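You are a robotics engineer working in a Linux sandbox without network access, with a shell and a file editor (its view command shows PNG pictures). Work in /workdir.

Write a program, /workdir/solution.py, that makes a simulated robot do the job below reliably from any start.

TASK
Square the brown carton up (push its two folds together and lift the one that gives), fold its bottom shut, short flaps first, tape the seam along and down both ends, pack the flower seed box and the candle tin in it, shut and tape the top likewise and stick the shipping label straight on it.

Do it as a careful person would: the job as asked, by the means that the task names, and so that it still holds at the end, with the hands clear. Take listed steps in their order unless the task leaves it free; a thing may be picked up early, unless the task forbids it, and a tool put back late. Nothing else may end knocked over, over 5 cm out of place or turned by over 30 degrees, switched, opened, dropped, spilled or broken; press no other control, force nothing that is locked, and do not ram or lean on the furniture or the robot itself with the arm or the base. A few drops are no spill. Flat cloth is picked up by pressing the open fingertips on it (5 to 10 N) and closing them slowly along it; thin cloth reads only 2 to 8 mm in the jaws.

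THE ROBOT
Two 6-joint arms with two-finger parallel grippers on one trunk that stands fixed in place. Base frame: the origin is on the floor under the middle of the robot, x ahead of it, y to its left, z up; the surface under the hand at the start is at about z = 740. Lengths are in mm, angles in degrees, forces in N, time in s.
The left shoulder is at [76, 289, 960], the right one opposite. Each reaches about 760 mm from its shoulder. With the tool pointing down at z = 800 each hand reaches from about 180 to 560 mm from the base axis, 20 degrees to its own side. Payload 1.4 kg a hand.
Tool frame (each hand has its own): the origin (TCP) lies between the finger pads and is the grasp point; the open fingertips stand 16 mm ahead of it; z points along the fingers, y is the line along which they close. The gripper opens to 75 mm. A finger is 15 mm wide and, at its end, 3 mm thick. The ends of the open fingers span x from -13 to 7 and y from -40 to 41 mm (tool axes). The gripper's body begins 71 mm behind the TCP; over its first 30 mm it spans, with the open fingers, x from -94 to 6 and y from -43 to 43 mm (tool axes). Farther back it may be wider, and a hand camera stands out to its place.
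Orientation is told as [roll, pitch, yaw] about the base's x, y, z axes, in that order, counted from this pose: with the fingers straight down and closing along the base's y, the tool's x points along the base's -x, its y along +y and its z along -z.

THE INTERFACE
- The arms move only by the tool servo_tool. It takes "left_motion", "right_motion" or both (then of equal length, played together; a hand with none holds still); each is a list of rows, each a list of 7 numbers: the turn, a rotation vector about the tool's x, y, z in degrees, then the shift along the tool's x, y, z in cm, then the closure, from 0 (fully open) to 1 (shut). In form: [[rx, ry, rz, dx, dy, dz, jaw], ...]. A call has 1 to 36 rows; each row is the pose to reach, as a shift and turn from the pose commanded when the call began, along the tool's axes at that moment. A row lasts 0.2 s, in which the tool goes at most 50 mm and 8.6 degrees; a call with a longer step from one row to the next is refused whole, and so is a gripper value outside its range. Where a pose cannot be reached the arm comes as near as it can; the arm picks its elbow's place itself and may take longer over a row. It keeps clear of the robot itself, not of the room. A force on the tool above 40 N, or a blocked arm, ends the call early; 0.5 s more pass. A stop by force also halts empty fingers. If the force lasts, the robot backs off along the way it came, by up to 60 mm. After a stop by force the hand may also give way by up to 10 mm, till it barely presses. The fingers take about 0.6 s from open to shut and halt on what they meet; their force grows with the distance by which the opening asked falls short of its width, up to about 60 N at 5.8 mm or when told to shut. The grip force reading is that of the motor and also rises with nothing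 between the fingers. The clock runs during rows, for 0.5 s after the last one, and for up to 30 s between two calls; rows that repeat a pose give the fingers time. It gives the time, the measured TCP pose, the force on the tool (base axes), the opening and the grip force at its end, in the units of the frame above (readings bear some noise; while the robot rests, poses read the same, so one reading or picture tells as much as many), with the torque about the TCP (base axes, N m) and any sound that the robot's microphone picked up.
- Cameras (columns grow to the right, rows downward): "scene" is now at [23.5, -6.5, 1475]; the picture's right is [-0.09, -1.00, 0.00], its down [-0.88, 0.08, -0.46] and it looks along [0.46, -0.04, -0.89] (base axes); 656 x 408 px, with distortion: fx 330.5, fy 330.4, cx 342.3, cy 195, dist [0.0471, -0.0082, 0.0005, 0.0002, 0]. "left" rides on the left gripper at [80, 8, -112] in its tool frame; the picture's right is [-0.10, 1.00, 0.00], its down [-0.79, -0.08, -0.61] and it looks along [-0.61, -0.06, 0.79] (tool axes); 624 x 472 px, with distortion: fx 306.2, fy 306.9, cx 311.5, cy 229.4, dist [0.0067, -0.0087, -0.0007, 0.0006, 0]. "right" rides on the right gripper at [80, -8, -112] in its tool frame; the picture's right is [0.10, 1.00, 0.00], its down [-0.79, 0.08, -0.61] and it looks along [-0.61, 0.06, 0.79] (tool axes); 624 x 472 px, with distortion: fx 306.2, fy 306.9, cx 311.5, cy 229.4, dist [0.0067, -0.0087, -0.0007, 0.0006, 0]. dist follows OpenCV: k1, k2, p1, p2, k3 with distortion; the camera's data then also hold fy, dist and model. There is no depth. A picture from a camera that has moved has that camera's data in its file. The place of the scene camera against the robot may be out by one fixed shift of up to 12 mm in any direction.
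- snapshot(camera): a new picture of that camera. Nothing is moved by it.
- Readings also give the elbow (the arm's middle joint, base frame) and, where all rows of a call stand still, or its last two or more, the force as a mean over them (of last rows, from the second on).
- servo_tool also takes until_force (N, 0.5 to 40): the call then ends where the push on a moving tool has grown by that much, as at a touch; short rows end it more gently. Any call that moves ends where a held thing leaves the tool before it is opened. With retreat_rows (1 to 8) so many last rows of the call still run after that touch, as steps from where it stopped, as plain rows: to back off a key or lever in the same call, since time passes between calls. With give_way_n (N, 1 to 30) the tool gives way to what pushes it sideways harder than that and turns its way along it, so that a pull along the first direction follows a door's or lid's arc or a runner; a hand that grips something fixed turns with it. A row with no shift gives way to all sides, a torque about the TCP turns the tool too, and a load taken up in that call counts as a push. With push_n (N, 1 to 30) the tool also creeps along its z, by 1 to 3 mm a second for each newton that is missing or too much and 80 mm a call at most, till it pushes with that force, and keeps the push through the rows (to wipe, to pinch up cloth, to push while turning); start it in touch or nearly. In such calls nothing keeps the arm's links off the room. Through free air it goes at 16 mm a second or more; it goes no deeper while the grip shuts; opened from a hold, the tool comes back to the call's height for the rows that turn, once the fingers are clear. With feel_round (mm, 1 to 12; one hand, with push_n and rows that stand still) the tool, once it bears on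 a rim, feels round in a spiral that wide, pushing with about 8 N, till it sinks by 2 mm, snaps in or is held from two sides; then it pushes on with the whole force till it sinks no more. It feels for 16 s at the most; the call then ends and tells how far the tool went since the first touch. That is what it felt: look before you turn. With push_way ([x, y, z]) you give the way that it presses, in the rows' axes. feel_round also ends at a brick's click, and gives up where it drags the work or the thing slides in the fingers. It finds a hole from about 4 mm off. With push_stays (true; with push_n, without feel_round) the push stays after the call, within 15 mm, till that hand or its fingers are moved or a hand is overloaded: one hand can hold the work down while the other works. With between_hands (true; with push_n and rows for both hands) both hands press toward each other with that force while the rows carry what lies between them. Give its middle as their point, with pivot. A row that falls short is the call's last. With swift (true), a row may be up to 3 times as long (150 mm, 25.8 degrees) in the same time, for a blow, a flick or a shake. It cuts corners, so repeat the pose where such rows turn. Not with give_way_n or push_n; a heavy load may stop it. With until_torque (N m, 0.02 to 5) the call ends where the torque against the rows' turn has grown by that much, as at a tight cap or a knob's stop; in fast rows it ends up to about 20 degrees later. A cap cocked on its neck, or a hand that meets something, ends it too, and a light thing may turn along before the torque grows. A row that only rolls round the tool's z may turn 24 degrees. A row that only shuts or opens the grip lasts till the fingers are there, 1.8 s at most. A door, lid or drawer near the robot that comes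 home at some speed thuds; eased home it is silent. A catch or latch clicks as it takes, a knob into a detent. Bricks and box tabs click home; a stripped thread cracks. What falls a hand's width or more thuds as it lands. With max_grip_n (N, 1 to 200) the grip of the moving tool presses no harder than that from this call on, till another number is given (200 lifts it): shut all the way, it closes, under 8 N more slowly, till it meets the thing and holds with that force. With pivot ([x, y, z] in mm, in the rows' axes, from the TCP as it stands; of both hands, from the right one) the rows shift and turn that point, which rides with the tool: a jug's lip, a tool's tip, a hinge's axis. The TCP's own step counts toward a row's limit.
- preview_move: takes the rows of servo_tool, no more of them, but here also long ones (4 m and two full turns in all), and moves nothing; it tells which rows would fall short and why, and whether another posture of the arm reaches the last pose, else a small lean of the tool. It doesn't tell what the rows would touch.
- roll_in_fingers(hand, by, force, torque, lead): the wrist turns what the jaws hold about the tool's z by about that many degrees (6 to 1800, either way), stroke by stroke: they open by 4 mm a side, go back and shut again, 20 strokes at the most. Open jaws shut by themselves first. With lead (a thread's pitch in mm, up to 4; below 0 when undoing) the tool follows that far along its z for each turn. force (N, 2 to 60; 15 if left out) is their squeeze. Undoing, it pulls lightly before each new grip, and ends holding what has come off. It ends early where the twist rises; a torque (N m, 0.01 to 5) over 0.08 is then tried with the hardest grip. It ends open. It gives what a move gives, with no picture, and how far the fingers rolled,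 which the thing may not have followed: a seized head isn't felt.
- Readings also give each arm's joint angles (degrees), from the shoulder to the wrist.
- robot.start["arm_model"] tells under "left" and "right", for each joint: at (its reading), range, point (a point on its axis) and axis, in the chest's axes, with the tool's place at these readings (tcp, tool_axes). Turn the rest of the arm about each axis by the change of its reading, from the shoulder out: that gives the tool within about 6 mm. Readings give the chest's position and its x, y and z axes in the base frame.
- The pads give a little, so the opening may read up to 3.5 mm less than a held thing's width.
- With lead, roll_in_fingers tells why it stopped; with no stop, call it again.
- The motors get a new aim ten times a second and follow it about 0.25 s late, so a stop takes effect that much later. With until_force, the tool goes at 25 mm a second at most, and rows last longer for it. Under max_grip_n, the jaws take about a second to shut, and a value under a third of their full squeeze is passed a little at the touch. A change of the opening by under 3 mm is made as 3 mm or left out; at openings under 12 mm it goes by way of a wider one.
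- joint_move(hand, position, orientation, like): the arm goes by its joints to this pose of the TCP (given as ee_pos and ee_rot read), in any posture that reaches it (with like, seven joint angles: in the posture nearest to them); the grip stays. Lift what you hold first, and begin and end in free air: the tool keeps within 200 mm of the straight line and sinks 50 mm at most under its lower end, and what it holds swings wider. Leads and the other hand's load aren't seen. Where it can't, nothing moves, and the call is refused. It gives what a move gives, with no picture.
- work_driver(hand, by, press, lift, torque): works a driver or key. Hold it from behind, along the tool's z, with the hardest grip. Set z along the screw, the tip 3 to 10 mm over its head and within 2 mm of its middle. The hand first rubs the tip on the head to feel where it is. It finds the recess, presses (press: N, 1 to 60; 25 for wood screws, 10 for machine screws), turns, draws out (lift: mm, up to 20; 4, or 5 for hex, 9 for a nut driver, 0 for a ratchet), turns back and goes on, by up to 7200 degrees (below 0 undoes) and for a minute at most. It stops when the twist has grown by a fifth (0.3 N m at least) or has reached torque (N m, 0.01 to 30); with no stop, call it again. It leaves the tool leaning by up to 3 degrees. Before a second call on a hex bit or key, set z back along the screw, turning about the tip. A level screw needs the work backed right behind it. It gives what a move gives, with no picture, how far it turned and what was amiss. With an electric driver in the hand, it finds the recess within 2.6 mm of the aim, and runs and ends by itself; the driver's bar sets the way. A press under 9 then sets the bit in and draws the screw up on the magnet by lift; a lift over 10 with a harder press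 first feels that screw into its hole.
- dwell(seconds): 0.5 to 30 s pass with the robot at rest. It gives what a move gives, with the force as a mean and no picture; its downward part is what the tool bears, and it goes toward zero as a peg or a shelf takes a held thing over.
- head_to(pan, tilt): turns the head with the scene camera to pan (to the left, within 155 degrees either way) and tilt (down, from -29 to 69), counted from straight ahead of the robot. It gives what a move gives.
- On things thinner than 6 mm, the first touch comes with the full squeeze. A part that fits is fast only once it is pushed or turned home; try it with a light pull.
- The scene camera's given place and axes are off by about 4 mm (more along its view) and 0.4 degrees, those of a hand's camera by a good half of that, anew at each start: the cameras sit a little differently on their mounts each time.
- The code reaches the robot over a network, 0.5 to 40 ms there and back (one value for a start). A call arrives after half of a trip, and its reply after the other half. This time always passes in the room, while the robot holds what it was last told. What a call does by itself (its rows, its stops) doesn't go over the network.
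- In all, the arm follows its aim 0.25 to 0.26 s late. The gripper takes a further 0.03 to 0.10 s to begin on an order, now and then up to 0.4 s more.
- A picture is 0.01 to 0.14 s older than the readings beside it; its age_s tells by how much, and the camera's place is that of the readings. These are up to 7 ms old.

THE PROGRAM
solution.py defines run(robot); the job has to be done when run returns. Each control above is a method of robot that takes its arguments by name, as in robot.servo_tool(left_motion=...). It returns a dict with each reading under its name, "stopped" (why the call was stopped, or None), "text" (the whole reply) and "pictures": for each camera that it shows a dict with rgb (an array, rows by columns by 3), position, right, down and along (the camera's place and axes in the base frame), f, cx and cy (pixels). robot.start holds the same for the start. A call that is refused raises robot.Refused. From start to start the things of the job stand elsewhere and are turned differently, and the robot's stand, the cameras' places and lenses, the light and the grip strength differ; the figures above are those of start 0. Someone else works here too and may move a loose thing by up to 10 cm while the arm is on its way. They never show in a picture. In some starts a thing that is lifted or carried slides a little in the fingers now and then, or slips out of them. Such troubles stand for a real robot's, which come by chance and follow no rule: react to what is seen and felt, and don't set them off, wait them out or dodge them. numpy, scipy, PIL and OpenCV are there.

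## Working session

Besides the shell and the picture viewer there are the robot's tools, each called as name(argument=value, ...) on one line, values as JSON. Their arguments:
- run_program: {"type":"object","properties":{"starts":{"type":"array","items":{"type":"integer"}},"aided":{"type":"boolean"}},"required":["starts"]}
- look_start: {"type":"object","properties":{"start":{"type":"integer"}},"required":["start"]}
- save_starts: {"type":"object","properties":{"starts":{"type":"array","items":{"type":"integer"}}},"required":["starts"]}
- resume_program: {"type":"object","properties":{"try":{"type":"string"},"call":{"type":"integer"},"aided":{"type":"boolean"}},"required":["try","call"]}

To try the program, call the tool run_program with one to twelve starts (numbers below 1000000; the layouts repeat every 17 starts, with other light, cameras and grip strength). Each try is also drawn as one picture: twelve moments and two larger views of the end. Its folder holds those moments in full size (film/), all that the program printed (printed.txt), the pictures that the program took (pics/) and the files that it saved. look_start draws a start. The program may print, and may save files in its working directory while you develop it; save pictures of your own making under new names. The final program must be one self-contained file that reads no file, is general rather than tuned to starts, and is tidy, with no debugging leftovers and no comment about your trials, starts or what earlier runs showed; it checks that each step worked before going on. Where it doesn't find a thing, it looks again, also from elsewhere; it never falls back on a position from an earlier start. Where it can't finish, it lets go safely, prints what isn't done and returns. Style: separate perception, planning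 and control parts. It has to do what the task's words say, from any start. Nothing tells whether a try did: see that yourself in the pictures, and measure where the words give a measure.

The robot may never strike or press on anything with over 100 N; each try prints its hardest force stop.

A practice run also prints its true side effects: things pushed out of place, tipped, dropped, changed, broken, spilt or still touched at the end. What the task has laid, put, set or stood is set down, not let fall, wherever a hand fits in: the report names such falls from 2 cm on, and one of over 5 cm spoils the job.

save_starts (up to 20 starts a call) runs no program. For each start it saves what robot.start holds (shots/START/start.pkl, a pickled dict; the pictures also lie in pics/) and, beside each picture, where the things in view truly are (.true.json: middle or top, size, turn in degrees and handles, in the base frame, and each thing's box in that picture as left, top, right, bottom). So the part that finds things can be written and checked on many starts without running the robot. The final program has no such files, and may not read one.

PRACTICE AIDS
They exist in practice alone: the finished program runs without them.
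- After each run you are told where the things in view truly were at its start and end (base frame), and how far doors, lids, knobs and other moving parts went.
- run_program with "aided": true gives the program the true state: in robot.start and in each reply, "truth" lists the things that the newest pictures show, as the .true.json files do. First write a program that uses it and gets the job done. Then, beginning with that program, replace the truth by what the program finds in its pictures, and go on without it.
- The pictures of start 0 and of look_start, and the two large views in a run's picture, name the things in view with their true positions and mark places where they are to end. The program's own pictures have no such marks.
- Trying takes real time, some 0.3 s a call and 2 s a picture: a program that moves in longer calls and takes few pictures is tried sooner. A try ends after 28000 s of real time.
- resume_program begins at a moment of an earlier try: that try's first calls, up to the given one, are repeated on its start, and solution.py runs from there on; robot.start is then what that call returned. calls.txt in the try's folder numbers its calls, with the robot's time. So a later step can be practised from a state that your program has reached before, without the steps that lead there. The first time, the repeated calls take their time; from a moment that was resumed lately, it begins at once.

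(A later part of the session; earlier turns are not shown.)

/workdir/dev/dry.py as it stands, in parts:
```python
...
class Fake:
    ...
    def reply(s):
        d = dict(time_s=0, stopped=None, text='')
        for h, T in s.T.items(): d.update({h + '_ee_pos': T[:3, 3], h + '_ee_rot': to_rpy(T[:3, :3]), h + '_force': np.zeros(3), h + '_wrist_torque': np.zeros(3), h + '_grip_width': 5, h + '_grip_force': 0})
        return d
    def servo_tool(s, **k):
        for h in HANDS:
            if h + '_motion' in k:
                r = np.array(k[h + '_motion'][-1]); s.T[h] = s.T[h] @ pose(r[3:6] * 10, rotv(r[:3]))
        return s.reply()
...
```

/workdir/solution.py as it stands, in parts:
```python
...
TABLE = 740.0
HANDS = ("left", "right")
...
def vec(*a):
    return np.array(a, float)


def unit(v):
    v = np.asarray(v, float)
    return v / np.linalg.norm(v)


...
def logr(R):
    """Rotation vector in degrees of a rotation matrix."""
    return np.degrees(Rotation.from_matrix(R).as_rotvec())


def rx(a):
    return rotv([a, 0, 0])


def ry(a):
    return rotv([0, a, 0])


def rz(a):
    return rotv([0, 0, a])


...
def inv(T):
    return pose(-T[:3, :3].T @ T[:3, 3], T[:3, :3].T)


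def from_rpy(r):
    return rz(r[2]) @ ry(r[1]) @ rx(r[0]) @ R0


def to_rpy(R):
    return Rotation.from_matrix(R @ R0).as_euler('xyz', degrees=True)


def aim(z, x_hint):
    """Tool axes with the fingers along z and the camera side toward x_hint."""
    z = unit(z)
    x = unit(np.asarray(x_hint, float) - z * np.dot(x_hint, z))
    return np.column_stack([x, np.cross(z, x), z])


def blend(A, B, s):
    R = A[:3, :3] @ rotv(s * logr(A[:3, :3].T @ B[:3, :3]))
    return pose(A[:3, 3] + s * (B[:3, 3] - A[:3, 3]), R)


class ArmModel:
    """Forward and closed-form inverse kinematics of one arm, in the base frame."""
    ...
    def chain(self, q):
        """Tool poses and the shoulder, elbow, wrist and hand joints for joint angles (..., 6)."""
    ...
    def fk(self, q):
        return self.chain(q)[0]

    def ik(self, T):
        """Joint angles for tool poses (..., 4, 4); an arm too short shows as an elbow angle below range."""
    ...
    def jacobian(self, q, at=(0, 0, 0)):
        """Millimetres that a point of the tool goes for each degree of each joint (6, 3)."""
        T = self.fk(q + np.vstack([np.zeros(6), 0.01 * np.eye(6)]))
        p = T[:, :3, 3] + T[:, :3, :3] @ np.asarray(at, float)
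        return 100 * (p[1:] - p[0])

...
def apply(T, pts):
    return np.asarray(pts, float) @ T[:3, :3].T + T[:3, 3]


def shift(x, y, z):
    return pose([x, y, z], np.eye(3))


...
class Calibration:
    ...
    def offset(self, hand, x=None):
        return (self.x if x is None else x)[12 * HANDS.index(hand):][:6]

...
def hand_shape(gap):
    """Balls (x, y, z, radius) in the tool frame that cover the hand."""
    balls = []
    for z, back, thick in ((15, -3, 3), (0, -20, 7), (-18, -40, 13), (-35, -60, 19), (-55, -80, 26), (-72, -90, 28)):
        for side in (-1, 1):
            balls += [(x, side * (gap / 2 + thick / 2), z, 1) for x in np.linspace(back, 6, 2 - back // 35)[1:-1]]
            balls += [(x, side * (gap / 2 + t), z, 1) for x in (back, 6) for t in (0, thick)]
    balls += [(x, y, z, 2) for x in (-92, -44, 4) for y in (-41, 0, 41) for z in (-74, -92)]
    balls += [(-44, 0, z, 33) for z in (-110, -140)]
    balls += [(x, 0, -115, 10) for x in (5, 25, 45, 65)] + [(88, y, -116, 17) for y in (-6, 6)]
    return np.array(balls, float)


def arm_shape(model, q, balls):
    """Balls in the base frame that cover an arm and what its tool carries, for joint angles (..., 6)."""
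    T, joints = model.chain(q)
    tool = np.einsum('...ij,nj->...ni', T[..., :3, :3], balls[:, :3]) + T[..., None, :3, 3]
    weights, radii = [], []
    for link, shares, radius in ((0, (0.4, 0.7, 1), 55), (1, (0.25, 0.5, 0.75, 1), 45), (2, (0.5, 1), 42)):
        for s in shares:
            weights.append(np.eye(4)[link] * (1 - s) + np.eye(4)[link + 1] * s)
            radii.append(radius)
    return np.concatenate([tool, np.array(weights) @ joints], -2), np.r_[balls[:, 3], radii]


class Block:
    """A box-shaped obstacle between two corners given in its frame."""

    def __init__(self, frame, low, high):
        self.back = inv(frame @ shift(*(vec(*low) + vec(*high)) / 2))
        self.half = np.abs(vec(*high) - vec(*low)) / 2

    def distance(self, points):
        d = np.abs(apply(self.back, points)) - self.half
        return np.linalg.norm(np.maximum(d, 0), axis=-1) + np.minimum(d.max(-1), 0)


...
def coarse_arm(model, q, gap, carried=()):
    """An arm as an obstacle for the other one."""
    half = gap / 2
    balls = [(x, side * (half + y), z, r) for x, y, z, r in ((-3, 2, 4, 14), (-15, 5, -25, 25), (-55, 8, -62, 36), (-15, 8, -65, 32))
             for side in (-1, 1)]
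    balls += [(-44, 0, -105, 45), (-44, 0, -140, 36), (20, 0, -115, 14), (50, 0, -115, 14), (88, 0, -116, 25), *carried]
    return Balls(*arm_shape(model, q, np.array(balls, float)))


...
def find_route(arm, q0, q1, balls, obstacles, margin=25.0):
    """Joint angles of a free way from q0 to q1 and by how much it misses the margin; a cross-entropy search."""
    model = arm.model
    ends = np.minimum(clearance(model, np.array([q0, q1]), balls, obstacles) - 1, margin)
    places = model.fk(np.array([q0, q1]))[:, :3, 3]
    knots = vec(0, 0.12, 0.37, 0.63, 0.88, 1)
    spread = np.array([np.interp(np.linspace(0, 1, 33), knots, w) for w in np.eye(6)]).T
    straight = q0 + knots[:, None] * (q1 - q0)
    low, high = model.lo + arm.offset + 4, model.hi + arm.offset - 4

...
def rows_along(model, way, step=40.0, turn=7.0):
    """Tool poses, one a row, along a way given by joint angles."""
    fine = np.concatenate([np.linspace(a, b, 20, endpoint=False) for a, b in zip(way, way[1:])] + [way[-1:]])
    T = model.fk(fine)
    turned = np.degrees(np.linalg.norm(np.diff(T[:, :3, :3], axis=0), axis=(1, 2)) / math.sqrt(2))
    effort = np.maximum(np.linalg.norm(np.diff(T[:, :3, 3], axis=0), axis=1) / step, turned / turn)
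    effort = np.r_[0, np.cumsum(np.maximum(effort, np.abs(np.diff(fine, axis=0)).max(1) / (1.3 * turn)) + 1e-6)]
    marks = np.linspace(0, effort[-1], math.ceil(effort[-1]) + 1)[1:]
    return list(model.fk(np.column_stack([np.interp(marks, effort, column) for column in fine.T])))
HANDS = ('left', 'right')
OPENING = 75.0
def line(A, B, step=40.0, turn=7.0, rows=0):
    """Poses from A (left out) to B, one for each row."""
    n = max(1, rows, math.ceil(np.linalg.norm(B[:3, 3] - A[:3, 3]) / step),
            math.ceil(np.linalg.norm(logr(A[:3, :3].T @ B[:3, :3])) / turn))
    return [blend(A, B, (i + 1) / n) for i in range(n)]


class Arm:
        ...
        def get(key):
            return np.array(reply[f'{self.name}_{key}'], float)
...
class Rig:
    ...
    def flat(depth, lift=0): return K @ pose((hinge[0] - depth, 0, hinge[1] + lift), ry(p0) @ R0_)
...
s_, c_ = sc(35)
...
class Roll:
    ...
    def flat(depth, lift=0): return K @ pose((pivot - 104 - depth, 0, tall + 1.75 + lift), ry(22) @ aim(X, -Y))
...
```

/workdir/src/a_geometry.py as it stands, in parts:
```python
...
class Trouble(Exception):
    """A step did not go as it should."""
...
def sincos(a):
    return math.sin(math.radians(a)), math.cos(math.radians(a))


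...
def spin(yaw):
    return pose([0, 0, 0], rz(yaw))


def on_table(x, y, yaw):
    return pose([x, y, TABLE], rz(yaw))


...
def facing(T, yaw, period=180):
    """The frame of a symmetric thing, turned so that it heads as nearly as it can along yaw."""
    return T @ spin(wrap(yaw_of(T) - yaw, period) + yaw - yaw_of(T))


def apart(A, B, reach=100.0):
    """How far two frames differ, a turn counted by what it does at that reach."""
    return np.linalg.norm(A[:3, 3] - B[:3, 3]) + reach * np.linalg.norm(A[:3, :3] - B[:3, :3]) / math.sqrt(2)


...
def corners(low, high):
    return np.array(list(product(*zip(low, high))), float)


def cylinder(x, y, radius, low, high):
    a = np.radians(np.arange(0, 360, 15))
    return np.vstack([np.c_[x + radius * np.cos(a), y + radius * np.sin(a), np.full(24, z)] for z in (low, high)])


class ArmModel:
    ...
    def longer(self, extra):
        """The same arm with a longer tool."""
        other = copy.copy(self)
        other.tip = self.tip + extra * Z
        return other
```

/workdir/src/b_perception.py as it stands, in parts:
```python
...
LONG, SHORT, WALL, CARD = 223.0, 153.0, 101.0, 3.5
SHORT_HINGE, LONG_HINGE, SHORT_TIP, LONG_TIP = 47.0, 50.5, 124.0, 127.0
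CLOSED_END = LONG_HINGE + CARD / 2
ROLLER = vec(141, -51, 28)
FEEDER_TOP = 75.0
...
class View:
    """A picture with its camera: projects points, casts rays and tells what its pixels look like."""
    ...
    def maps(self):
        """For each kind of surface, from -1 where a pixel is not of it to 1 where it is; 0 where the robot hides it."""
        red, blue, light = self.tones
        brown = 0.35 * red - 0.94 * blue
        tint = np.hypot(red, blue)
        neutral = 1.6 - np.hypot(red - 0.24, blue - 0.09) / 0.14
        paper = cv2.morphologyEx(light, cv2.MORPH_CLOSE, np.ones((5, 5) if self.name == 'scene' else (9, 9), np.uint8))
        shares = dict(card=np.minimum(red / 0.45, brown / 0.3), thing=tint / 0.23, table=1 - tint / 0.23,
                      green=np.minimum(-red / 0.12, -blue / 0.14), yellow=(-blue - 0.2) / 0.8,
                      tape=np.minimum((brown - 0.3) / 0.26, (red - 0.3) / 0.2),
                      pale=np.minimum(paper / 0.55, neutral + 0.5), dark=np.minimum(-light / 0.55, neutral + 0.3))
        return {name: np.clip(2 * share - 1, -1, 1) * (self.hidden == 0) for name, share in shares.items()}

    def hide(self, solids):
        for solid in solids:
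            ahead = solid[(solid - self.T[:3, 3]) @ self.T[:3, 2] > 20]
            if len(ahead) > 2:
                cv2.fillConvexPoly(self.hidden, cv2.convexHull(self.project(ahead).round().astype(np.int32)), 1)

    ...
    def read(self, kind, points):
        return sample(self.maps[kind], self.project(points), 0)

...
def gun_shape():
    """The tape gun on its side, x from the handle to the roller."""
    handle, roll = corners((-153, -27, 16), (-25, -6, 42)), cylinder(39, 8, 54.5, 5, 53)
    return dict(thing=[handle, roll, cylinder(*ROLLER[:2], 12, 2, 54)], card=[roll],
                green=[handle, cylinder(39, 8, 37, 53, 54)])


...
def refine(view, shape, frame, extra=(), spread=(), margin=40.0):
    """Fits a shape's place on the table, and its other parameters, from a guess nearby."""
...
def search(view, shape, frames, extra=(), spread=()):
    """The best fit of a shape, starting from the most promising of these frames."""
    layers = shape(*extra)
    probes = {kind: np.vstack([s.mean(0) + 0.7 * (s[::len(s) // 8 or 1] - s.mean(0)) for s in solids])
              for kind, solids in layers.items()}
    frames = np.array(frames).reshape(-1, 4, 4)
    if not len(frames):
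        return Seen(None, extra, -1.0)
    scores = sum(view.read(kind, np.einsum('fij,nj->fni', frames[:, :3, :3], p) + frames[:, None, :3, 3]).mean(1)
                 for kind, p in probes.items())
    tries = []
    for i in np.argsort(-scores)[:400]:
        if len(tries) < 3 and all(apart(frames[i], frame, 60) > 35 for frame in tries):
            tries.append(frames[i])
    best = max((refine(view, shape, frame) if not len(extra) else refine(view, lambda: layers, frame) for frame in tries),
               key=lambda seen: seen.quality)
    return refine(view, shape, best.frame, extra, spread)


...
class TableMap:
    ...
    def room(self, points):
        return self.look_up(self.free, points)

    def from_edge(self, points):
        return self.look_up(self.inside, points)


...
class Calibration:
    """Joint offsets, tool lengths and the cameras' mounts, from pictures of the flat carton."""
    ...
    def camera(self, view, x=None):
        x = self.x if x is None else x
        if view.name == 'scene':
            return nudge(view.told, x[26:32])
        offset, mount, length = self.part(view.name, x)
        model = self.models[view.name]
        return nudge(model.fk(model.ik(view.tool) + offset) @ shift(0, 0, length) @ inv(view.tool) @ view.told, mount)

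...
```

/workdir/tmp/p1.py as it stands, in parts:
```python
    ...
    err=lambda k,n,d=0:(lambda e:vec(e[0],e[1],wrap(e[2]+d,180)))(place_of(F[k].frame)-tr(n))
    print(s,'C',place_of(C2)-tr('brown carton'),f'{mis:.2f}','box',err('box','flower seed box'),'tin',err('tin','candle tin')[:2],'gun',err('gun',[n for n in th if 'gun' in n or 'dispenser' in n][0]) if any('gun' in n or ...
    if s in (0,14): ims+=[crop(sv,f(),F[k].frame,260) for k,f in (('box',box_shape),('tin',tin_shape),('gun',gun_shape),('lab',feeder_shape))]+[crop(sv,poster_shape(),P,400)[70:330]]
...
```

View /workdir/tmp/a.png

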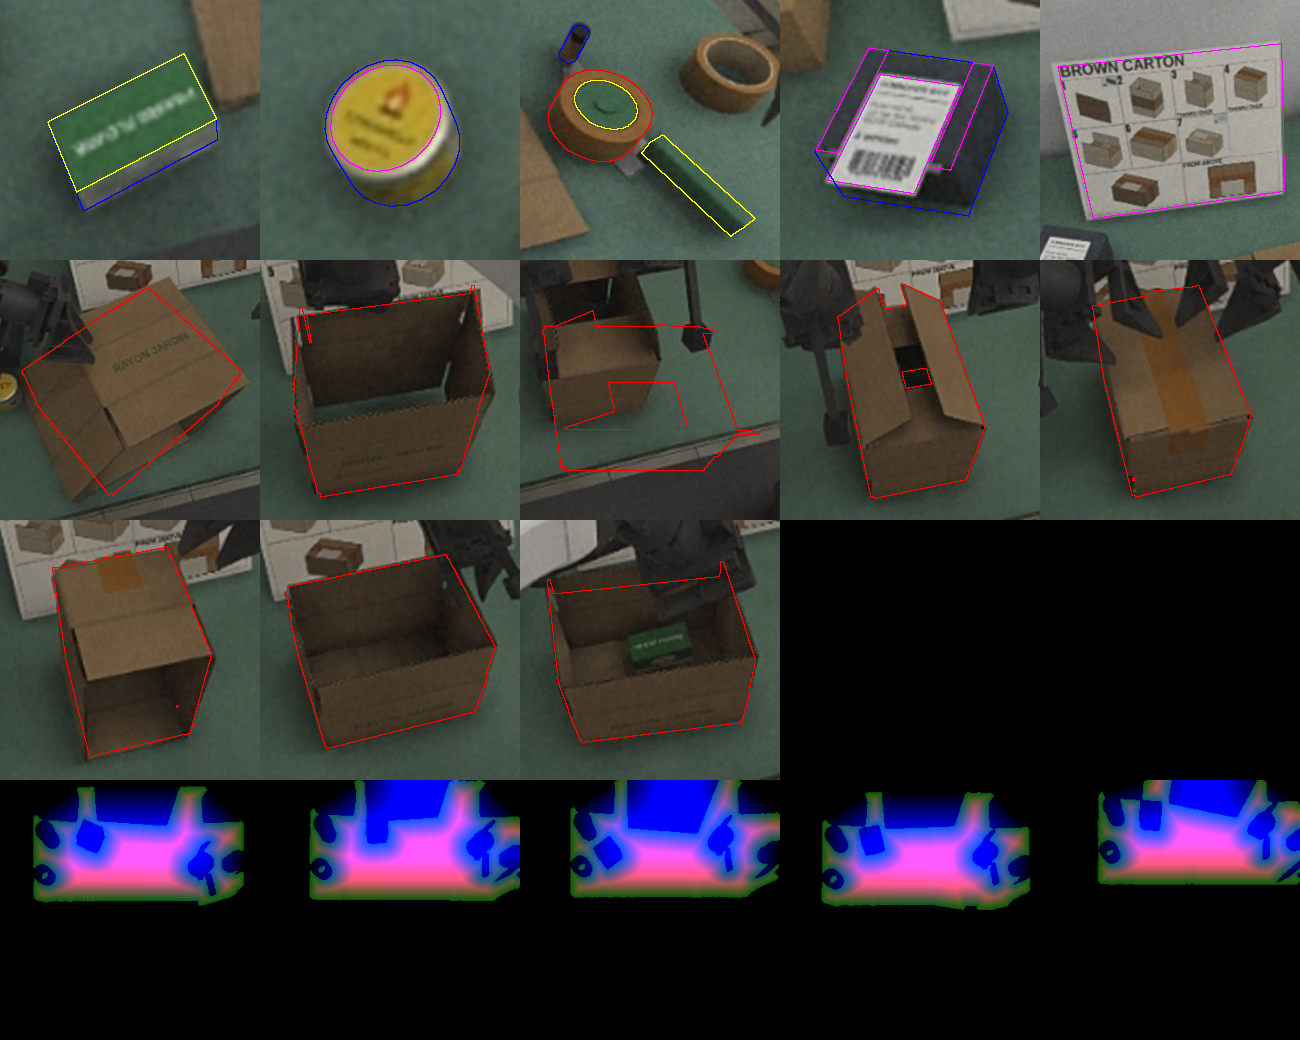

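```bash
cd /workdir/src
python3 - <<'E'
s=open('b_perception.py').read()
s=s.replace("""        shares = dict(card=np.minimum(red / 0.45, brown / 0.3), thing""","""        shaded = np.where((light < -1.0) & (red > 0.2), 0.55, 0)
        shares = dict(card=np.maximum(np.minimum(red / 0.45, brown / 0.3), shaded), thing""")
s=s.replace("""                      tape=np.minimum((brown - 0.3) / 0.26, (red - 0.3) / 0.2),\n""","")
s=s.replace("cylinder(39, 8, 37, 53, 54)","cylinder(39, 8, 33, 53, 54)")
s=s.replace("return {name: np.clip(2 * share - 1, -1, 1) * (self.hidden == 0) for","return {name: np.float32(np.clip(2 * share - 1, -1, 1) * (self.hidden == 0)) for")
s=s.replace("best = max((refine(view, shape, frame) if not len(extra) else refine(view, lambda: layers, frame) for frame in tries),\n               key=lambda seen: seen.quality)","best = max((refine(view, lambda: layers, frame) for frame in tries), key=lambda seen: seen.quality)")
open('b_perception.py','w').write(s)
E
cat > c_planning.py <<'E'
# ======================================================================================== planning

FINGER = ((16, -4, 3), (0, -20, 7), (-18, -40, 13), (-35, -60, 19), (-55, -80, 26), (-72, -90, 28))
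NOTHING = np.zeros((0, 4))
SHUT_TOP = {False: LONG_TIP + CLOSED_END, True: 2 * CLOSED_END + 1}


def hand_balls(gap):
    """Balls (x, y, z, radius) in the tool frame that cover the hand."""
    balls = []
    for (z, back, thick), side in product(FINGER, (-1, 1)):
        balls += [(x, side * (gap + thick) / 2, z - 1, 1) for x in np.linspace(back, 6, 2 - back // 35)[1:-1]]
        balls += [(x, side * (gap / 2 + t), z - 1, 1) for x in (back, 6) for t in (0, thick)]
    balls += [(x, y, z, 2) for x in (-92, -44, 4) for y in (-41, 0, 41) for z in (-74, -92)]
    balls += [(-44, 0, z, 33) for z in (-110, -140)]
    balls += [(x, 0, -115, 10) for x in (5, 25, 45, 65)] + [(88, y, -116, 17) for y in (-6, 6)]
    return np.array(balls, float)


def arm_balls(model, q, balls):
    """Centres and radii of the balls that cover a tool and, last, its arm, for joint angles (..., 6)."""
    T, joints = model.chain(q)
    tool = np.einsum('...ij,nj->...ni', T[..., :3, :3], balls[:, :3]) + T[..., None, :3, 3]
    weights, radii = [], []
    for link, shares, radius in ((0, (0.4, 0.7, 1), 55), (1, (0.25, 0.5, 0.75, 1), 45), (2, (0.5, 1), 42)):
        weights += [np.eye(4)[link] * (1 - s) + np.eye(4)[link + 1] * s for s in shares]
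        radii += [radius] * len(shares)
    return np.concatenate([tool, np.array(weights) @ joints], -2), np.r_[balls[:, 3], radii]


def arm_solids(model, q, gap, carried, own):
    """Convex solids that cover what a camera sees of an arm; own tells that it is this hand's camera."""
    T, joints = model.chain(q)
    solids = [np.array([(x, side * (gap / 2 + t), z + 2) for z, back, thick in FINGER for x in (back - 2, 9) for t in (-2, thick + 2)])
              for side in (-1, 1)]
    solids.append(corners((-97, -max(46, gap / 2 + 31), -95), (9, max(46, gap / 2 + 31), -68)))
    if own:
        return [apply(T, solid) for solid in solids]
    solids += [corners((-80, -36, -170), (-8, 36, -92)), corners((0, -24, -134), (106, 24, -98))]
    solids += [corners(ball[:3] - ball[3], ball[:3] + ball[3]) for ball in carried]
    cube = corners((-42,) * 3, (42,) * 3)
    return [apply(T, solid) for solid in solids] + [np.vstack([a + cube, b + cube]) for a, b in zip(joints, joints[1:])]


class Block:
    """A box-shaped obstacle between two corners given in its frame."""

    def __init__(self, frame, low, high, tool_only=False):
        self.back = inv(frame @ shift(*(vec(*low) + vec(*high)) / 2))
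        self.half = np.abs(vec(*high) - vec(*low)) / 2
        self.tool_only = tool_only

    def distance(self, points):
        d = np.abs(apply(self.back, points)) - self.half
        return np.linalg.norm(np.maximum(d, 0), axis=-1) + np.minimum(d.max(-1), 0)


class OtherArm:
    """An arm as an obstacle for the other one."""
    tool_only = False

    def __init__(self, model, q, gap, carried):
        balls = [(x, side * (gap / 2 + y), z, r) for side in (-1, 1)
                 for x, y, z, r in ((-3, 2, 4, 14), (-15, 5, -25, 25), (-55, 8, -62, 36), (-15, 8, -65, 32))]
        balls += [(-44, 0, -105, 45), (-44, 0, -140, 36), (20, 0, -115, 14), (50, 0, -115, 14), (88, 0, -116, 25), *carried]
        self.centres, self.radii = arm_balls(model, q, np.array(balls, float))

    def distance(self, points):
        square = (points ** 2).sum(-1)[..., None] - 2 * points @ self.centres.T + (self.centres ** 2).sum(-1)
        return (np.sqrt(np.maximum(square, 0)) - self.radii).min(-1)


BODY = [Block(BASE, (-150, -1000, 0), (160, 1000, 945), True), Block(BASE, (-100, -80, 900), (60, 80, 1550))]
TABLE_TOP = Block(BASE, (150, -1000, 600), (1000, 1000, TABLE))
LOW_THINGS = Block(BASE, (150, -1000, 600), (1000, 1000, TABLE + 85))


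def poster_blocks(frame):
    """The leaning poster and the parcels that stand beside it."""
    return [Block(frame @ pose((0, 0, 0), ry(28)), (0, -220, 0), (300, 220, 320)),
            Block(frame, (-10, 300, 0), (300, 900, 130)), Block(frame, (-10, -900, 0), (300, -300, 200))]


def feeder_blocks(frame):
    return [Block(frame, (-33, -60, 0), (85, 60, FEEDER_TOP)), Block(frame, (-57, -38, FEEDER_TOP - 3), (0, 38, FEEDER_TOP + 1))]


def carton_block(frame, height):
    return Block(frame, (-115, -80, 0), (115, 80, height))


def clearances(model, q, balls, obstacles):
    """Distance of an arm from each obstacle (last axis), for joint angles (..., 6)."""
    centres, radii = arm_balls(model, q, balls)
    counts = [len(balls) if o.tool_only else None for o in obstacles]
    return np.stack([(o.distance(centres[..., :n, :]) - radii[:n]).min(-1) for o, n in zip(obstacles, counts)], -1)


def comfort(arm, poses, balls, obstacles):
    """How well an arm takes poses (..., 4, 4): the least of its joints' margin in degrees and its clearance in mm."""
    q = arm.model.ik(poses)
    return np.minimum(arm.model.margin(q - arm.offset), clearances(arm.model, q, balls, obstacles).min(-1))


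def best_of(arm, options, costs, gap, obstacles, enough=10.0):
    """Index and comfort of the best among lists of poses; a cost weighs like a degree or mm of comfort."""
    ease = comfort(arm, np.array(options), hand_balls(gap), obstacles).min(-1)
    best = int(np.argmax(np.minimum(ease, enough) + 2 * np.minimum(ease, 2) - np.asarray(costs, float)))
    return best, ease[best]


def find_route(arm, q0, q1, balls, obstacles, margin):
    """Joint angles of a free way from q0 to q1 and by how much it misses the margin; a cross-entropy search."""
    model = arm.model
    ends = np.minimum(clearances(model, np.array([q0, q1]), balls, obstacles) - 1, margin)
    places = model.fk(np.array([q0, q1]))[:, :3, 3]
    knots = vec(0, 0.12, 0.37, 0.63, 0.88, 1)
    spread = np.array([np.interp(np.linspace(0, 1, 33), knots, w) for w in np.eye(6)]).T
    straight = q0 + knots[:, None] * (q1 - q0)
    low, high = model.lo + arm.offset + 4, model.hi + arm.offset - 4

    def judge(ways):
        q = spread @ ways
        away = np.linalg.norm(model.fk(q)[..., None, :3, 3] - places, axis=-1)
        need = np.minimum((ends + 0.25 * away[..., None]).min(-2), margin)
        short = np.maximum(need - clearances(model, q, balls, obstacles), 0).max(-1)
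        return short.max(-1), np.sqrt((np.diff(ways, axis=-2) ** 2).sum((-1, -2))) + 4 * short.sum(-1) + 10 * short.max(-1)

    best, (miss, _) = straight, judge(straight)
    random = np.random.default_rng(0)
    for width in (12, 25, 40):
        mean, sigma = straight[1:-1], np.full((4, 6), float(width))
        for turn in range(12):
            if miss < 2 and (turn == 0 or turn > 4):
                break
            noise = 0.7 * random.normal(size=(30, 4, 6)) + 0.7 * random.normal(size=(30, 1, 6))
            ways = np.repeat(straight[None], 30, 0)
            ways[:, 1:-1] = np.clip(mean + sigma * noise, low, high)
            ways[0] = best
            misses, costs = judge(ways)
            order = np.argsort(costs)[:6]
            best, miss = ways[order[0]], misses[order[0]]
            mean, sigma = ways[order, 1:-1].mean(0), 0.5 * sigma + 0.5 * ways[order, 1:-1].std(0)
    return best, miss


def rows_along(model, way, step, turn):
    """Tool poses, one a row, along a way given by joint angles."""
    fine = np.concatenate([np.linspace(a, b, 20, endpoint=False) for a, b in zip(way, way[1:])] + [way[-1:]])
    T = model.fk(fine)
    turned = np.degrees(np.linalg.norm(np.diff(T[:, :3, :3], axis=0), axis=(1, 2)) / math.sqrt(2))
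    effort = np.maximum(np.linalg.norm(np.diff(T[:, :3, 3], axis=0), axis=1) / step, turned / turn)
    effort = np.r_[0, np.cumsum(np.maximum(effort, np.abs(np.diff(fine, axis=0)).max(1) / (1.3 * turn)) + 1e-6)]
    shares = np.linspace(0, 1, math.ceil(1.15 * effort[-1]) + 2)[1:]
    marks = effort[-1] * (shares - 0.08 * np.sin(2 * math.pi * shares))
    return list(model.fk(np.column_stack([np.interp(marks, effort, column) for column in fine.T])))


# Poses of the hands for each piece of work, in the frame of the thing that is worked on.

PARK = dict(left=pose((230, 400, 990), from_rpy((0, -5, 20))), right=pose((200, -520, 990), from_rpy((0, -5, -50))))
CAMERA, SIGHT = vec(80, 0, -112), unit((-0.3, 0, 0.95))


def dipped(heading, pitch, roll=0.0):
    """Tool axes that point along a heading and down by pitch, the camera on the lower side."""
    return rz(heading) @ ry(pitch) @ aim(X, -Z) @ rz(roll)


def fingertip(frame, point, R):
    """The pose that puts the tip of the shut fingers at a point of a frame."""
    return frame @ pose(np.asarray(point, float) - R @ vec(1.5, 0, 15), R)


def pad(frame, point, R, y):
    """The pose that puts the end of the finger pad that stands at y in the tool at a point of a frame."""
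    return frame @ pose(np.asarray(point, float) - R @ vec(1.5, y, 15.5), R)


def heading_from(arm, point):
    return math.degrees(math.atan2(point[1] - arm.model.foot[1], point[0] - arm.model.foot[0]))


def viewing_poses(arm, target, obstacles, count, distances=(250, 400)):
    """Poses, as different as can be, from which a hand's camera looks at a point without the arm being stretched."""
    random = np.random.default_rng(count)
    heading = heading_from(arm, target)
    poses = []
    for turn, pitch, roll, distance in random.uniform((-60, 45, -80, distances[0]), (60, 88, 80, distances[1]), (600, 4)):
        R = dipped(heading + turn, pitch, roll)
        poses.append(pose(target - distance * R @ SIGHT - R @ CAMERA, R))
    poses = np.array(poses)
    q = arm.model.ik(poses)
    ease = np.minimum(arm.model.margin(q), clearances(arm.model, q, hand_balls(OPENING), obstacles).min(-1) / 4)
    ease = np.minimum(ease, q[:, 2] - 50)
    good = np.argsort(-ease)[:max(3 * count, int((ease > 9).sum()))]
    marks = q[good] * (1.5, 1, 1, 0.5, 1, 0.5)
    chosen = [0]
    while len(chosen) < count:
        chosen.append(int(np.linalg.norm(marks[:, None] - marks[chosen], axis=-1).min(1).argmax()))
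    return list(poses[good[sorted(chosen, key=lambda i: marks[i, 0])]])


def drag_pose(arm, flat, spot, height, pitch):
    point = apply(flat, (*spot, height))
    return fingertip(BASE, point, dipped(heading_from(arm, point), pitch))


def stop_pose(flat, u, z, style):
    """The left fingertip as a stop at the fold that stays down."""
    tilt, heading, v = style
    s, c = sincos(tilt)
    return fingertip(flat, (u, v, z), rz(heading) @ aim((s, 0, -c), -Y))


def lift_pose(flat, u, z, tilt=45.0):
    """The right fingertips at the fold that lifts."""
    s, c = sincos(tilt)
    return fingertip(flat, (u, 0, z), aim(rz(-15) @ (-s, 0, -c), rz(-5) @ -Y))


def arc_pose(flat, angle, radius, out=5.0):
    """The right fingertips on the rising wall; past the upright they stand steeper."""
    s, c = sincos(angle)
    return lift_pose(flat, 110 + radius * c + out * s, CARD + radius * s - out * c, min(45, 72 - 0.3 * angle))


class Tipping:
    """Tips a carton whose open end faces the robot onto its far end, by the upper flap."""

    def __init__(self, frame, goal, far, height):
        self.frame, self.far, self.height = frame, far, height
        self.end = goal @ shift(-far - height / 2, 0, 0)

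    def before(self, depth, lift):
        return self.frame @ pose((-51 - depth, 0, self.height + lift), ry(24) @ aim(X, -Y))

    def at(self, share):
        frame = blend(self.frame, self.end, share)
        hinge = apply(frame @ pose((self.far, 0, 0), ry(90 * share)), (-51 - self.far, 0, self.height))
        R = frame[:3, :3] @ ry(24 + 61 * share)
        return pose(hinge - 51 * R @ X + 2 * share * Z, R @ aim(X, -Y))


class Folding:
    """Two facing flaps, each pushed by a finger's pad; the frame's y runs across their hinges."""

    def __init__(self, carton, short, upright):
        self.short = short
        self.frame = facing(carton @ spin(90 if short else 0), 0)
        self.half = 110.0 if short else 75.0
        self.hinge = (CLOSED_END if upright else LONG_TIP) + (SHORT_HINGE if short else LONG_HINGE)
        self.end = 158.0 if short else 88.0

    def gap(self, angle):
        return np.interp(angle, (68, 85), (32 if self.short else 26, 10))

    def at(self, hand, angle):
        s, c = sincos(angle)
        side, radius = SIDE[hand], np.interp(angle, (35, 75), (54 if self.short else 60, 48))
        across = self.half - radius * s + 4 * c - np.interp(angle, (90, 150), (0, 3))
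        R = rx(-side * np.interp(angle, (0, 80, 110, 150), (12, 28, 25, 3))) @ dipped(0, 70 if self.short else 58)
        return pad(self.frame, (-8, side * across, self.hinge + radius * c + 4 * s), R, side * self.gap(angle) / 2)

    def ready(self, hand):
        return shift(0, 0, 35) @ self.at(hand, -15)

    def key_poses(self, hand):
        return [self.ready(hand)] + [self.at(hand, a) for a in np.linspace(-12, self.end, 6)]


def turning_pose(frame, hinge, lift):
    """The right hand on the near long flap; the frame's x points away from the robot."""
    return frame @ pose((-SHORT / 2, -0.5 * lift, hinge + 56 + lift), rx(28) @ ry(90) @ aim(X, -Y))


def tumble_pose(carton, hand, x, z, tilt, out=0.0):
    """A pad on a long wall, about which the carton swings from its open flaps onto its end."""
    side = SIDE[hand]
    R = ry(np.interp(tilt, (35, 80), (42, 82))) @ rz(-side * 42) @ aim(X, -Z)
    return pad(carton, (x, side * (78.3 + out), z), R, side * OPENING / 2)


TUMBLE = ((-88, 140, 38), (-88, 180, 48), (-88, 220, 62), (-80, 245, 75), (-20, 235, 80), (25, 210, 80), (25, 197, 80))

GUN_GRIP = pose((-52, -16.5, 22), dipped(0, 55))
GUN_BALLS = np.array([(x, -16.5, 29, 18) for x in (-140, -115, -90)] + [(105, -30, 29, 32), (141, -51, 15, 16), (141, -51, 43, 16)]
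                     + [(39 + 30 * sincos(a)[0], 8 + 30 * sincos(a)[1], 29, 34) for a in range(0, 360, 60)], float)


def carried_balls(grip, balls):
    """Balls given in a thing's frame, in the frame of the tool that holds it with this grip."""
    return np.c_[apply(inv(grip), balls[:, :3]), balls[:, 3]]


def gun_pose(carton, grip, x, z, slope, y=0.0):
    """The gun upright in the plane of the seam, its roller at (x, y, z) and its handle sloping up toward the robot."""
    R = ry(slope) @ rx(90)
    return carton @ pose(vec(x, y, z) - R @ ROLLER, R) @ grip


def straddle_pose(carton, x, z, heading=-35.0, pitch=45.0, y=0.0):
    """The open left hand with a fingertip on each long flap."""
    return fingertip(carton, (x, y, z), dipped(heading, pitch))


FAR_SLOPE, NEAR_SLOPE = 76.0, {False: 45.0, True: 52.0}


def taping_key_poses(carton, upright):
    top, near = SHUT_TOP[upright], NEAR_SLOPE[upright]
    right = [(142, top - 50, FAR_SLOPE), (127, top + 16, 74), (56, top + 9, 72), (-56, top + 9, near + 5),
             (-133, top + 16, near), (-123, top - 60, near), (-135, top - 58, near + 12)]
    return dict(right=[gun_pose(carton, GUN_GRIP, *p) for p in right],
                left=[straddle_pose(carton, -20, top + 70), straddle_pose(carton, -20, top), straddle_pose(carton, 40, top, -60, 40)])


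def reach_in(frame, u, v, z, lean, roll):
    """A hand from above that closes along the frame's y; it leans toward -x, and then toward -y."""
    return frame @ pose((u, v, z), rx(roll) @ ry(-lean) @ aim(-Z, -X))


class Item:
    """A thing to be packed: how it is found and held, and its way into the carton."""

    def __init__(self, name, shape, find, size, headings, force, way):
        self.name, self.shape, self.find, self.size = name, shape, find, size
        self.headings, self.force, self.way = headings, force, way
        self.lean = way[-1][3]
        self.frame, self.packed = None, False

    def block(self):
        return Block(self.frame, (-self.size[0] / 2, -self.size[1] / 2, 0), (self.size[0] / 2, self.size[1] / 2, self.size[2]))

    def grips(self, leans, rolls):
        """Grips in the thing's frame, with their lean and roll."""
        return [(reach_in(spin(heading), 0, 0, 32, lean, roll), lean, roll) for heading, lean, roll in product(self.headings, leans, rolls)]

    def balls(self):
        reach = (self.size[0] - self.size[1]) / 2
        return np.array([(x, 0, 21, self.size[1] / 2 + 6) for x in (-reach, 0, reach)])


def make_items():
    box = [(25, 20, 240, 24, 18), (25, 20, 170, 20, 16), (24, 20, 110, 12, 16), (22, 24, 75, 10, 17), (22, 38, 43, 10, 20)]
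    tin = [(35, 0, 240, 30, 12), (35, 0, 170, 28, 6), (38, 0, 110, 24, 2), (38, -6, 85, 22, 0), (36, -16, 41, 20, -2)]
    return [Item('flower seed box', box_shape, find_box, (85, 42, 40), (0, 180), 10, box),
            Item('candle tin', tin_shape, find_tin, (55, 55, 42), range(0, 360, 15), 15, tin)]


def label_pose(frame, x, z, pitch, camera_side):
    """A hand that closes up and down, at a point of a frame under the label's near edge."""
    return frame @ pose((x, 0, z), ry(pitch) @ aim(X, camera_side * Y))


def choose_place(arms, table, obstacles, preferred, yaws, footprint, key_poses):
    """The place on the table where the carton has room and both arms reach what is to be done there."""
    steps = np.array(list(product(range(-60, 61, 10), range(-80, 81, 10), yaws)), float)
    frames = np.array([on_table(*(preferred + step)) for step in steps])
    points = np.einsum('fij,nj->fni', frames[:, :3, :3], footprint) + frames[:, None, :3, 3]
    edge = table.from_edge(points)
    inland = np.where(table.room(points) < edge - 6, table.room(points), 99)
    worth = 2 * np.minimum(inland - 22, 0).min(1) + 40 * (np.mean(edge > 0, 1) - 1) - np.linalg.norm(steps * (0.05, 0.04, 0.1), axis=1)
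    for hand, poses, balls in key_poses:
        ease = comfort(arms[hand], frames[:, None] @ np.array(poses), balls, obstacles).min(1)
        worth += np.minimum(ease, 8) + 3 * np.minimum(ease, 3)
    return frames[worth.argmax()]


def patch(low, high):
    """Points on the table that fill a rectangle."""
    xs, ys = (np.linspace(a, b, int((b - a) / 25) + 2) for a, b in zip(low, high))
    return np.array([(x, y, 0) for x in xs for y in ys])


class Places:
    """Where the carton is to be for each piece of work."""

    def __init__(self, arms, table, obstacles, items):
        def choose(preferred, yaws, footprint, *key_poses):
            return choose_place(arms, table, obstacles, vec(*preferred), yaws, footprint, key_poses)

        def folding(yaw, short, upright):
            fold = Folding(spin(yaw), short, upright)
            return [(hand, [spin(-yaw) @ T for T in fold.key_poses(hand)], hand_balls(30)) for hand in HANDS]

        def taping(upright):
            poses = taping_key_poses(BASE, upright)
            return [('left', poses['left'], hand_balls(OPENING)),
                    ('right', poses['right'], np.vstack([hand_balls(21), carried_balls(GUN_GRIP, GUN_BALLS)]))]

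        carton = patch((-115, -80), (115, 80))
        self.flat = choose((405, -130, -90), (-8, 0, 8), np.vstack([patch((-112, -127), (262, 127)), patch((-150, -20), (295, 20))]),
                           ('right', [lift_pose(BASE, 275, 12), arc_pose(BASE, 90, 143), arc_pose(BASE, 137, 143)], hand_balls(7)),
                           ('left', [stop_pose(BASE, -150, 3, (40, 15, -10))], hand_balls(0)))
        self.bottom_across = choose((400, -125, -90), (0,), carton, *folding(-90, True, False))
        self.bottom_along = choose((410, -130, 0), (0,), carton, *folding(0, False, False), *taping(False),
                                   *[(hand, [tumble_pose(BASE, hand, *p) for p in TUMBLE], hand_balls(OPENING)) for hand in HANDS])
        self.top_across = choose((385, -70, -90), (-8, 0, 8), carton, *folding(-90, True, True),
                                 ('left', [reach_in(BASE, *p) for item in items for p in item.way], hand_balls(50)))
        self.top_along = choose((420, -130, 0), (0, 6, 12), carton, *folding(0, False, True), *taping(True))
        self.busy_to = max(self.flat[1, 3] + 250, self.top_across[1, 3] + 185)


E
cat > d_control.py <<'E'
# ========================================================================================= control

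class OutOfReach(Trouble):
    """A move was not made because an arm would have fallen short."""


class Arm:
    """State of one arm: what was commanded, what is read, and the calibration between them."""
    FRICTION = vec(0.2, 0.6, 0.6, 0.35, 0.35, 0.4)
    STIFFNESS = np.radians(vec(80, 80, 80, 10, 10, 10))

    def __init__(self, name, start):
        self.name = name
        self.model = self.told = ArmModel(start['arm_model'][name], np.array(start['chest position']))
        self.offset, self.trim = np.zeros(6), np.zeros(6)
        self.carry()
        self.update(start)
        self.forget()
        self.gap = self.width

    def update(self, reply):
        self.reading = pose(reply[f'{self.name}_ee_pos'], from_rpy(reply[f'{self.name}_ee_rot']))
        self.width = float(reply[f'{self.name}_grip_width'])

    def calibrate(self, offset, length):
        self.offset, self.model = offset.copy(), self.told.longer(length)
        self.goal = self.pose

    def carry(self, balls=NOTHING, load=(0, 0, 0, 0), point=(0, 0, 14)):
        """Tells the shape and the weight (place, N) of what the tool holds, and the point with which it pushes."""
        self.carried, self.load, self.point = balls, vec(*load), vec(*point)

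    def forget(self):
        self.command, self.goal, self.lead, self.push = self.reading, self.pose, np.zeros(6), np.zeros(3)

    def learn(self):
        """Takes what the joints lack of their goals into the trim."""
        error = self.model.ik(self.goal) - self.q
        self.trim = np.clip(self.trim + 0.8 * error, -2.5, 2.5)
        self.lead = np.clip(self.lead + 1.5 * error, -self.FRICTION, self.FRICTION)

    def needed_push(self, most):
        """The push that would bring the tool's point to its goal against a steady resistance."""
        J = self.model.jacobian(self.q, self.point)
        compliance = J.T @ (J / self.STIFFNESS[:, None]) / (1000 * math.radians(1))
        force = self.push + 0.8 * np.linalg.solve(compliance, self.lag)
        return force * min(1.0, most / np.linalg.norm(force))

    @property
    def lag(self):
        return apply(self.goal, self.point) - apply(self.pose, self.point)

    @property
    def q(self):
        return self.told.ik(self.reading) + self.offset

    @property
    def pose(self):
        return self.model.fk(self.q)

    def as_obstacle(self):
        return OtherArm(self.model, self.q, self.width, self.carried)

    def commands(self, path, push):
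        """What to command so that the tool truly follows the path, against its friction and a growing push."""
        before, out = self.model.ik(self.goal), []
        for q, force in zip(self.model.ik(np.array(path)), np.linspace(self.push, push, len(path) + 1)[1:]):
            self.lead = np.clip(self.lead + 3 * (q - before), -self.FRICTION, self.FRICTION)
            before = q
            torques = self.model.torques(q, force, self.point) + self.model.torques(q, self.load[3] * Z, self.load[:3])
            out.append(q - self.offset + self.lead + self.trim + torques / self.STIFFNESS)
        self.goal, self.push = path[-1], np.array(push, float)
        return list(self.told.fk(np.clip(out, self.told.lo + 1, self.told.hi - 1)))


class Rig:
    """Moves both arms along paths of true poses, and takes pictures."""

    def __init__(self, robot):
        self.robot = robot
        self.arm = {hand: Arm(hand, robot.start) for hand in HANDS}
        self.left, self.right = self.arm['left'], self.arm['right']
        self.calibration = Calibration({hand: arm.told for hand, arm in self.arm.items()})
        self.sounds = []

    def take(self, reply):
        self.sounds += str(reply.get('heard') or '').replace(',', ' ').split()
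        for arm in self.arm.values():
            arm.update(reply)
        return reply

    def dwell(self, seconds):
        self.take(self.robot.dwell(seconds=seconds))

    def come_to_rest(self):
        for _ in range(5):
            before = [arm.reading for arm in self.arm.values()]
            self.dwell(0.5)
            if all(apart(T, arm.reading) < 0.8 for T, arm in zip(before, self.arm.values())):
                break

    def look(self, camera='scene'):
        picture = self.robot.snapshot(camera=camera)['pictures'][camera]
        view = View(picture, camera, self.arm[camera].reading if camera in HANDS else None)
        view.T = self.calibration.camera(view)
        for hand, arm in self.arm.items():
            view.hide(arm_solids(arm.model, arm.q, arm.width, arm.carried, hand == camera))
        return view

    def send(self, commands, gaps, strict=False, **options):
        """Plays commanded poses. A strict move is left out if it would fall short."""
        before, rows = {hand: self.arm[hand].command for hand in commands}, []
        for i in range(len(next(iter(commands.values())))):
            parts = max(len(line(before[hand], path[i], 49, 8.4)) for hand, path in commands.items())
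            rows += [{hand: (blend(before[hand], path[i], (k + 1) / parts), gaps[hand][i]) for hand, path in commands.items()}
                     for k in range(parts)]
            before = {hand: path[i] for hand, path in commands.items()}
        for chunk in (rows[i:i + 36] for i in range(0, len(rows), 36)):
            motions = {f'{hand}_motion': [self.row(hand, *row[hand]) for row in chunk] for hand in commands}
            short = 'fall short' in self.robot.preview_move(**motions)['text']
            if short and strict:
                for hand in commands:
                    self.arm[hand].goal = self.arm[hand].pose
                raise OutOfReach('an arm has no free way')
            for hand in commands:
                self.arm[hand].command, self.arm[hand].gap = chunk[-1][hand]
            stopped = self.take(self.robot.servo_tool(**motions, **options))['stopped']
            if stopped or short:
                for hand in commands:
                    self.resync(hand, stopped)
            if stopped:
                raise Trouble(str(stopped).split(';')[0])

    def row(self, hand, command, gap):
        step = inv(self.arm[hand].command) @ command
        return [float(x) for x in (*logr(step[:3, :3]), *step[:3, 3] / 10, np.clip(1 - gap / OPENING, 0, 1))]

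    def resync(self, hand, stopped):
        """Makes the commanded pose known again after a move that did not end as told."""
        arm = self.arm[hand]
        goal, push = arm.goal, arm.push
        arm.forget()
        try:
            self.take(self.robot.joint_move(hand=hand, position=arm.command[:3, 3].tolist(),
                                            orientation=to_rpy(arm.command[:3, :3]).tolist()))
        except self.robot.Refused:
            pass
        if not stopped:
            arm.goal, arm.push = goal, push

    def play(self, paths, gaps=None, push=None, **options):
        """Follows one true pose a row with each hand."""
        n = max(len(path) for path in paths.values())
        commands, opening = {}, {}
        for hand, path in paths.items():
            arm = self.arm[hand]
            commands[hand] = arm.commands(list(path) + [path[-1]] * (n - len(path)), (push or {}).get(hand, arm.push))
            opening[hand] = np.broadcast_to((gaps or {}).get(hand, arm.gap), n)
        self.send(commands, opening, **options)

    def move(self, goals, step=40.0, turn=7.0, rows=0, gaps=None, push=None):
        """Straight lines to a pose, or through a list of poses, for each hand."""
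        paths = {}
        for hand, stops in goals.items():
            before, paths[hand] = self.arm[hand].goal, []
            for T in stops if isinstance(stops, list) else [stops]:
                paths[hand] += line(before, T, step, turn, rows)
                before = T
        self.play(paths, gaps, push)

    def press(self, rows=3, **forces):
        """Changes the hands' pushes where they stand."""
        self.play({hand: [self.arm[hand].goal] * rows for hand in forces}, push=forces)

    def travel(self, hand, goal, obstacles, gap=None, gentle=False):
        """Goes to a pose through free air."""
        arm = self.arm[hand]
        gap = arm.gap if gap is None else gap
        balls = np.vstack([hand_balls(max(gap, arm.width)), arm.carried])
        obstacles = [*obstacles, *BODY, self.arm[OTHER[hand]].as_obstacle()]
        for margin in (25, 45, 70):
            way, miss = find_route(arm, arm.model.ik(arm.goal), arm.model.ik(goal), balls, obstacles, margin)
            if miss > margin:
                break
            try:
                rows = rows_along(arm.model, way, *((25, 5) if gentle else (40, 7)))
                return self.play({hand: rows}, {hand: gap}, {hand: 0 * Z}, strict=True)
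            except OutOfReach:
                pass
        raise OutOfReach(f'the {hand} arm has no free way')

    def settle(self, *hands, tries=3):
        """Trims the commands till the hands are at their goals; for free air only."""
        for _ in range(tries):
            off = [hand for hand in hands if np.linalg.norm(self.arm[hand].lag) > 1.5]
            if not off:
                break
            for hand in off:
                self.arm[hand].learn()
            self.play({hand: [self.arm[hand].goal] for hand in off})

    def insist(self, *hands, most, within=4.0, tries=3):
        """Pushes harder till the hands are at their goals; gives how far they stay behind."""
        for left in range(tries, -1, -1):
            behind = max(np.linalg.norm(self.arm[hand].lag) for hand in hands)
            if behind < within or not left:
                return behind
            self.press(2, **{hand: self.arm[hand].needed_push(most) for hand in hands})

    def jaws(self, hand, gap, rows=4, **options):
        self.send({hand: [self.arm[hand].command] * rows}, {hand: [gap] * rows}, **options)

    def grip(self, hand, force):
        self.jaws(hand, 0, 7, max_grip_n=force)
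        return self.arm[hand].width


E
```

```text
(no output)
```

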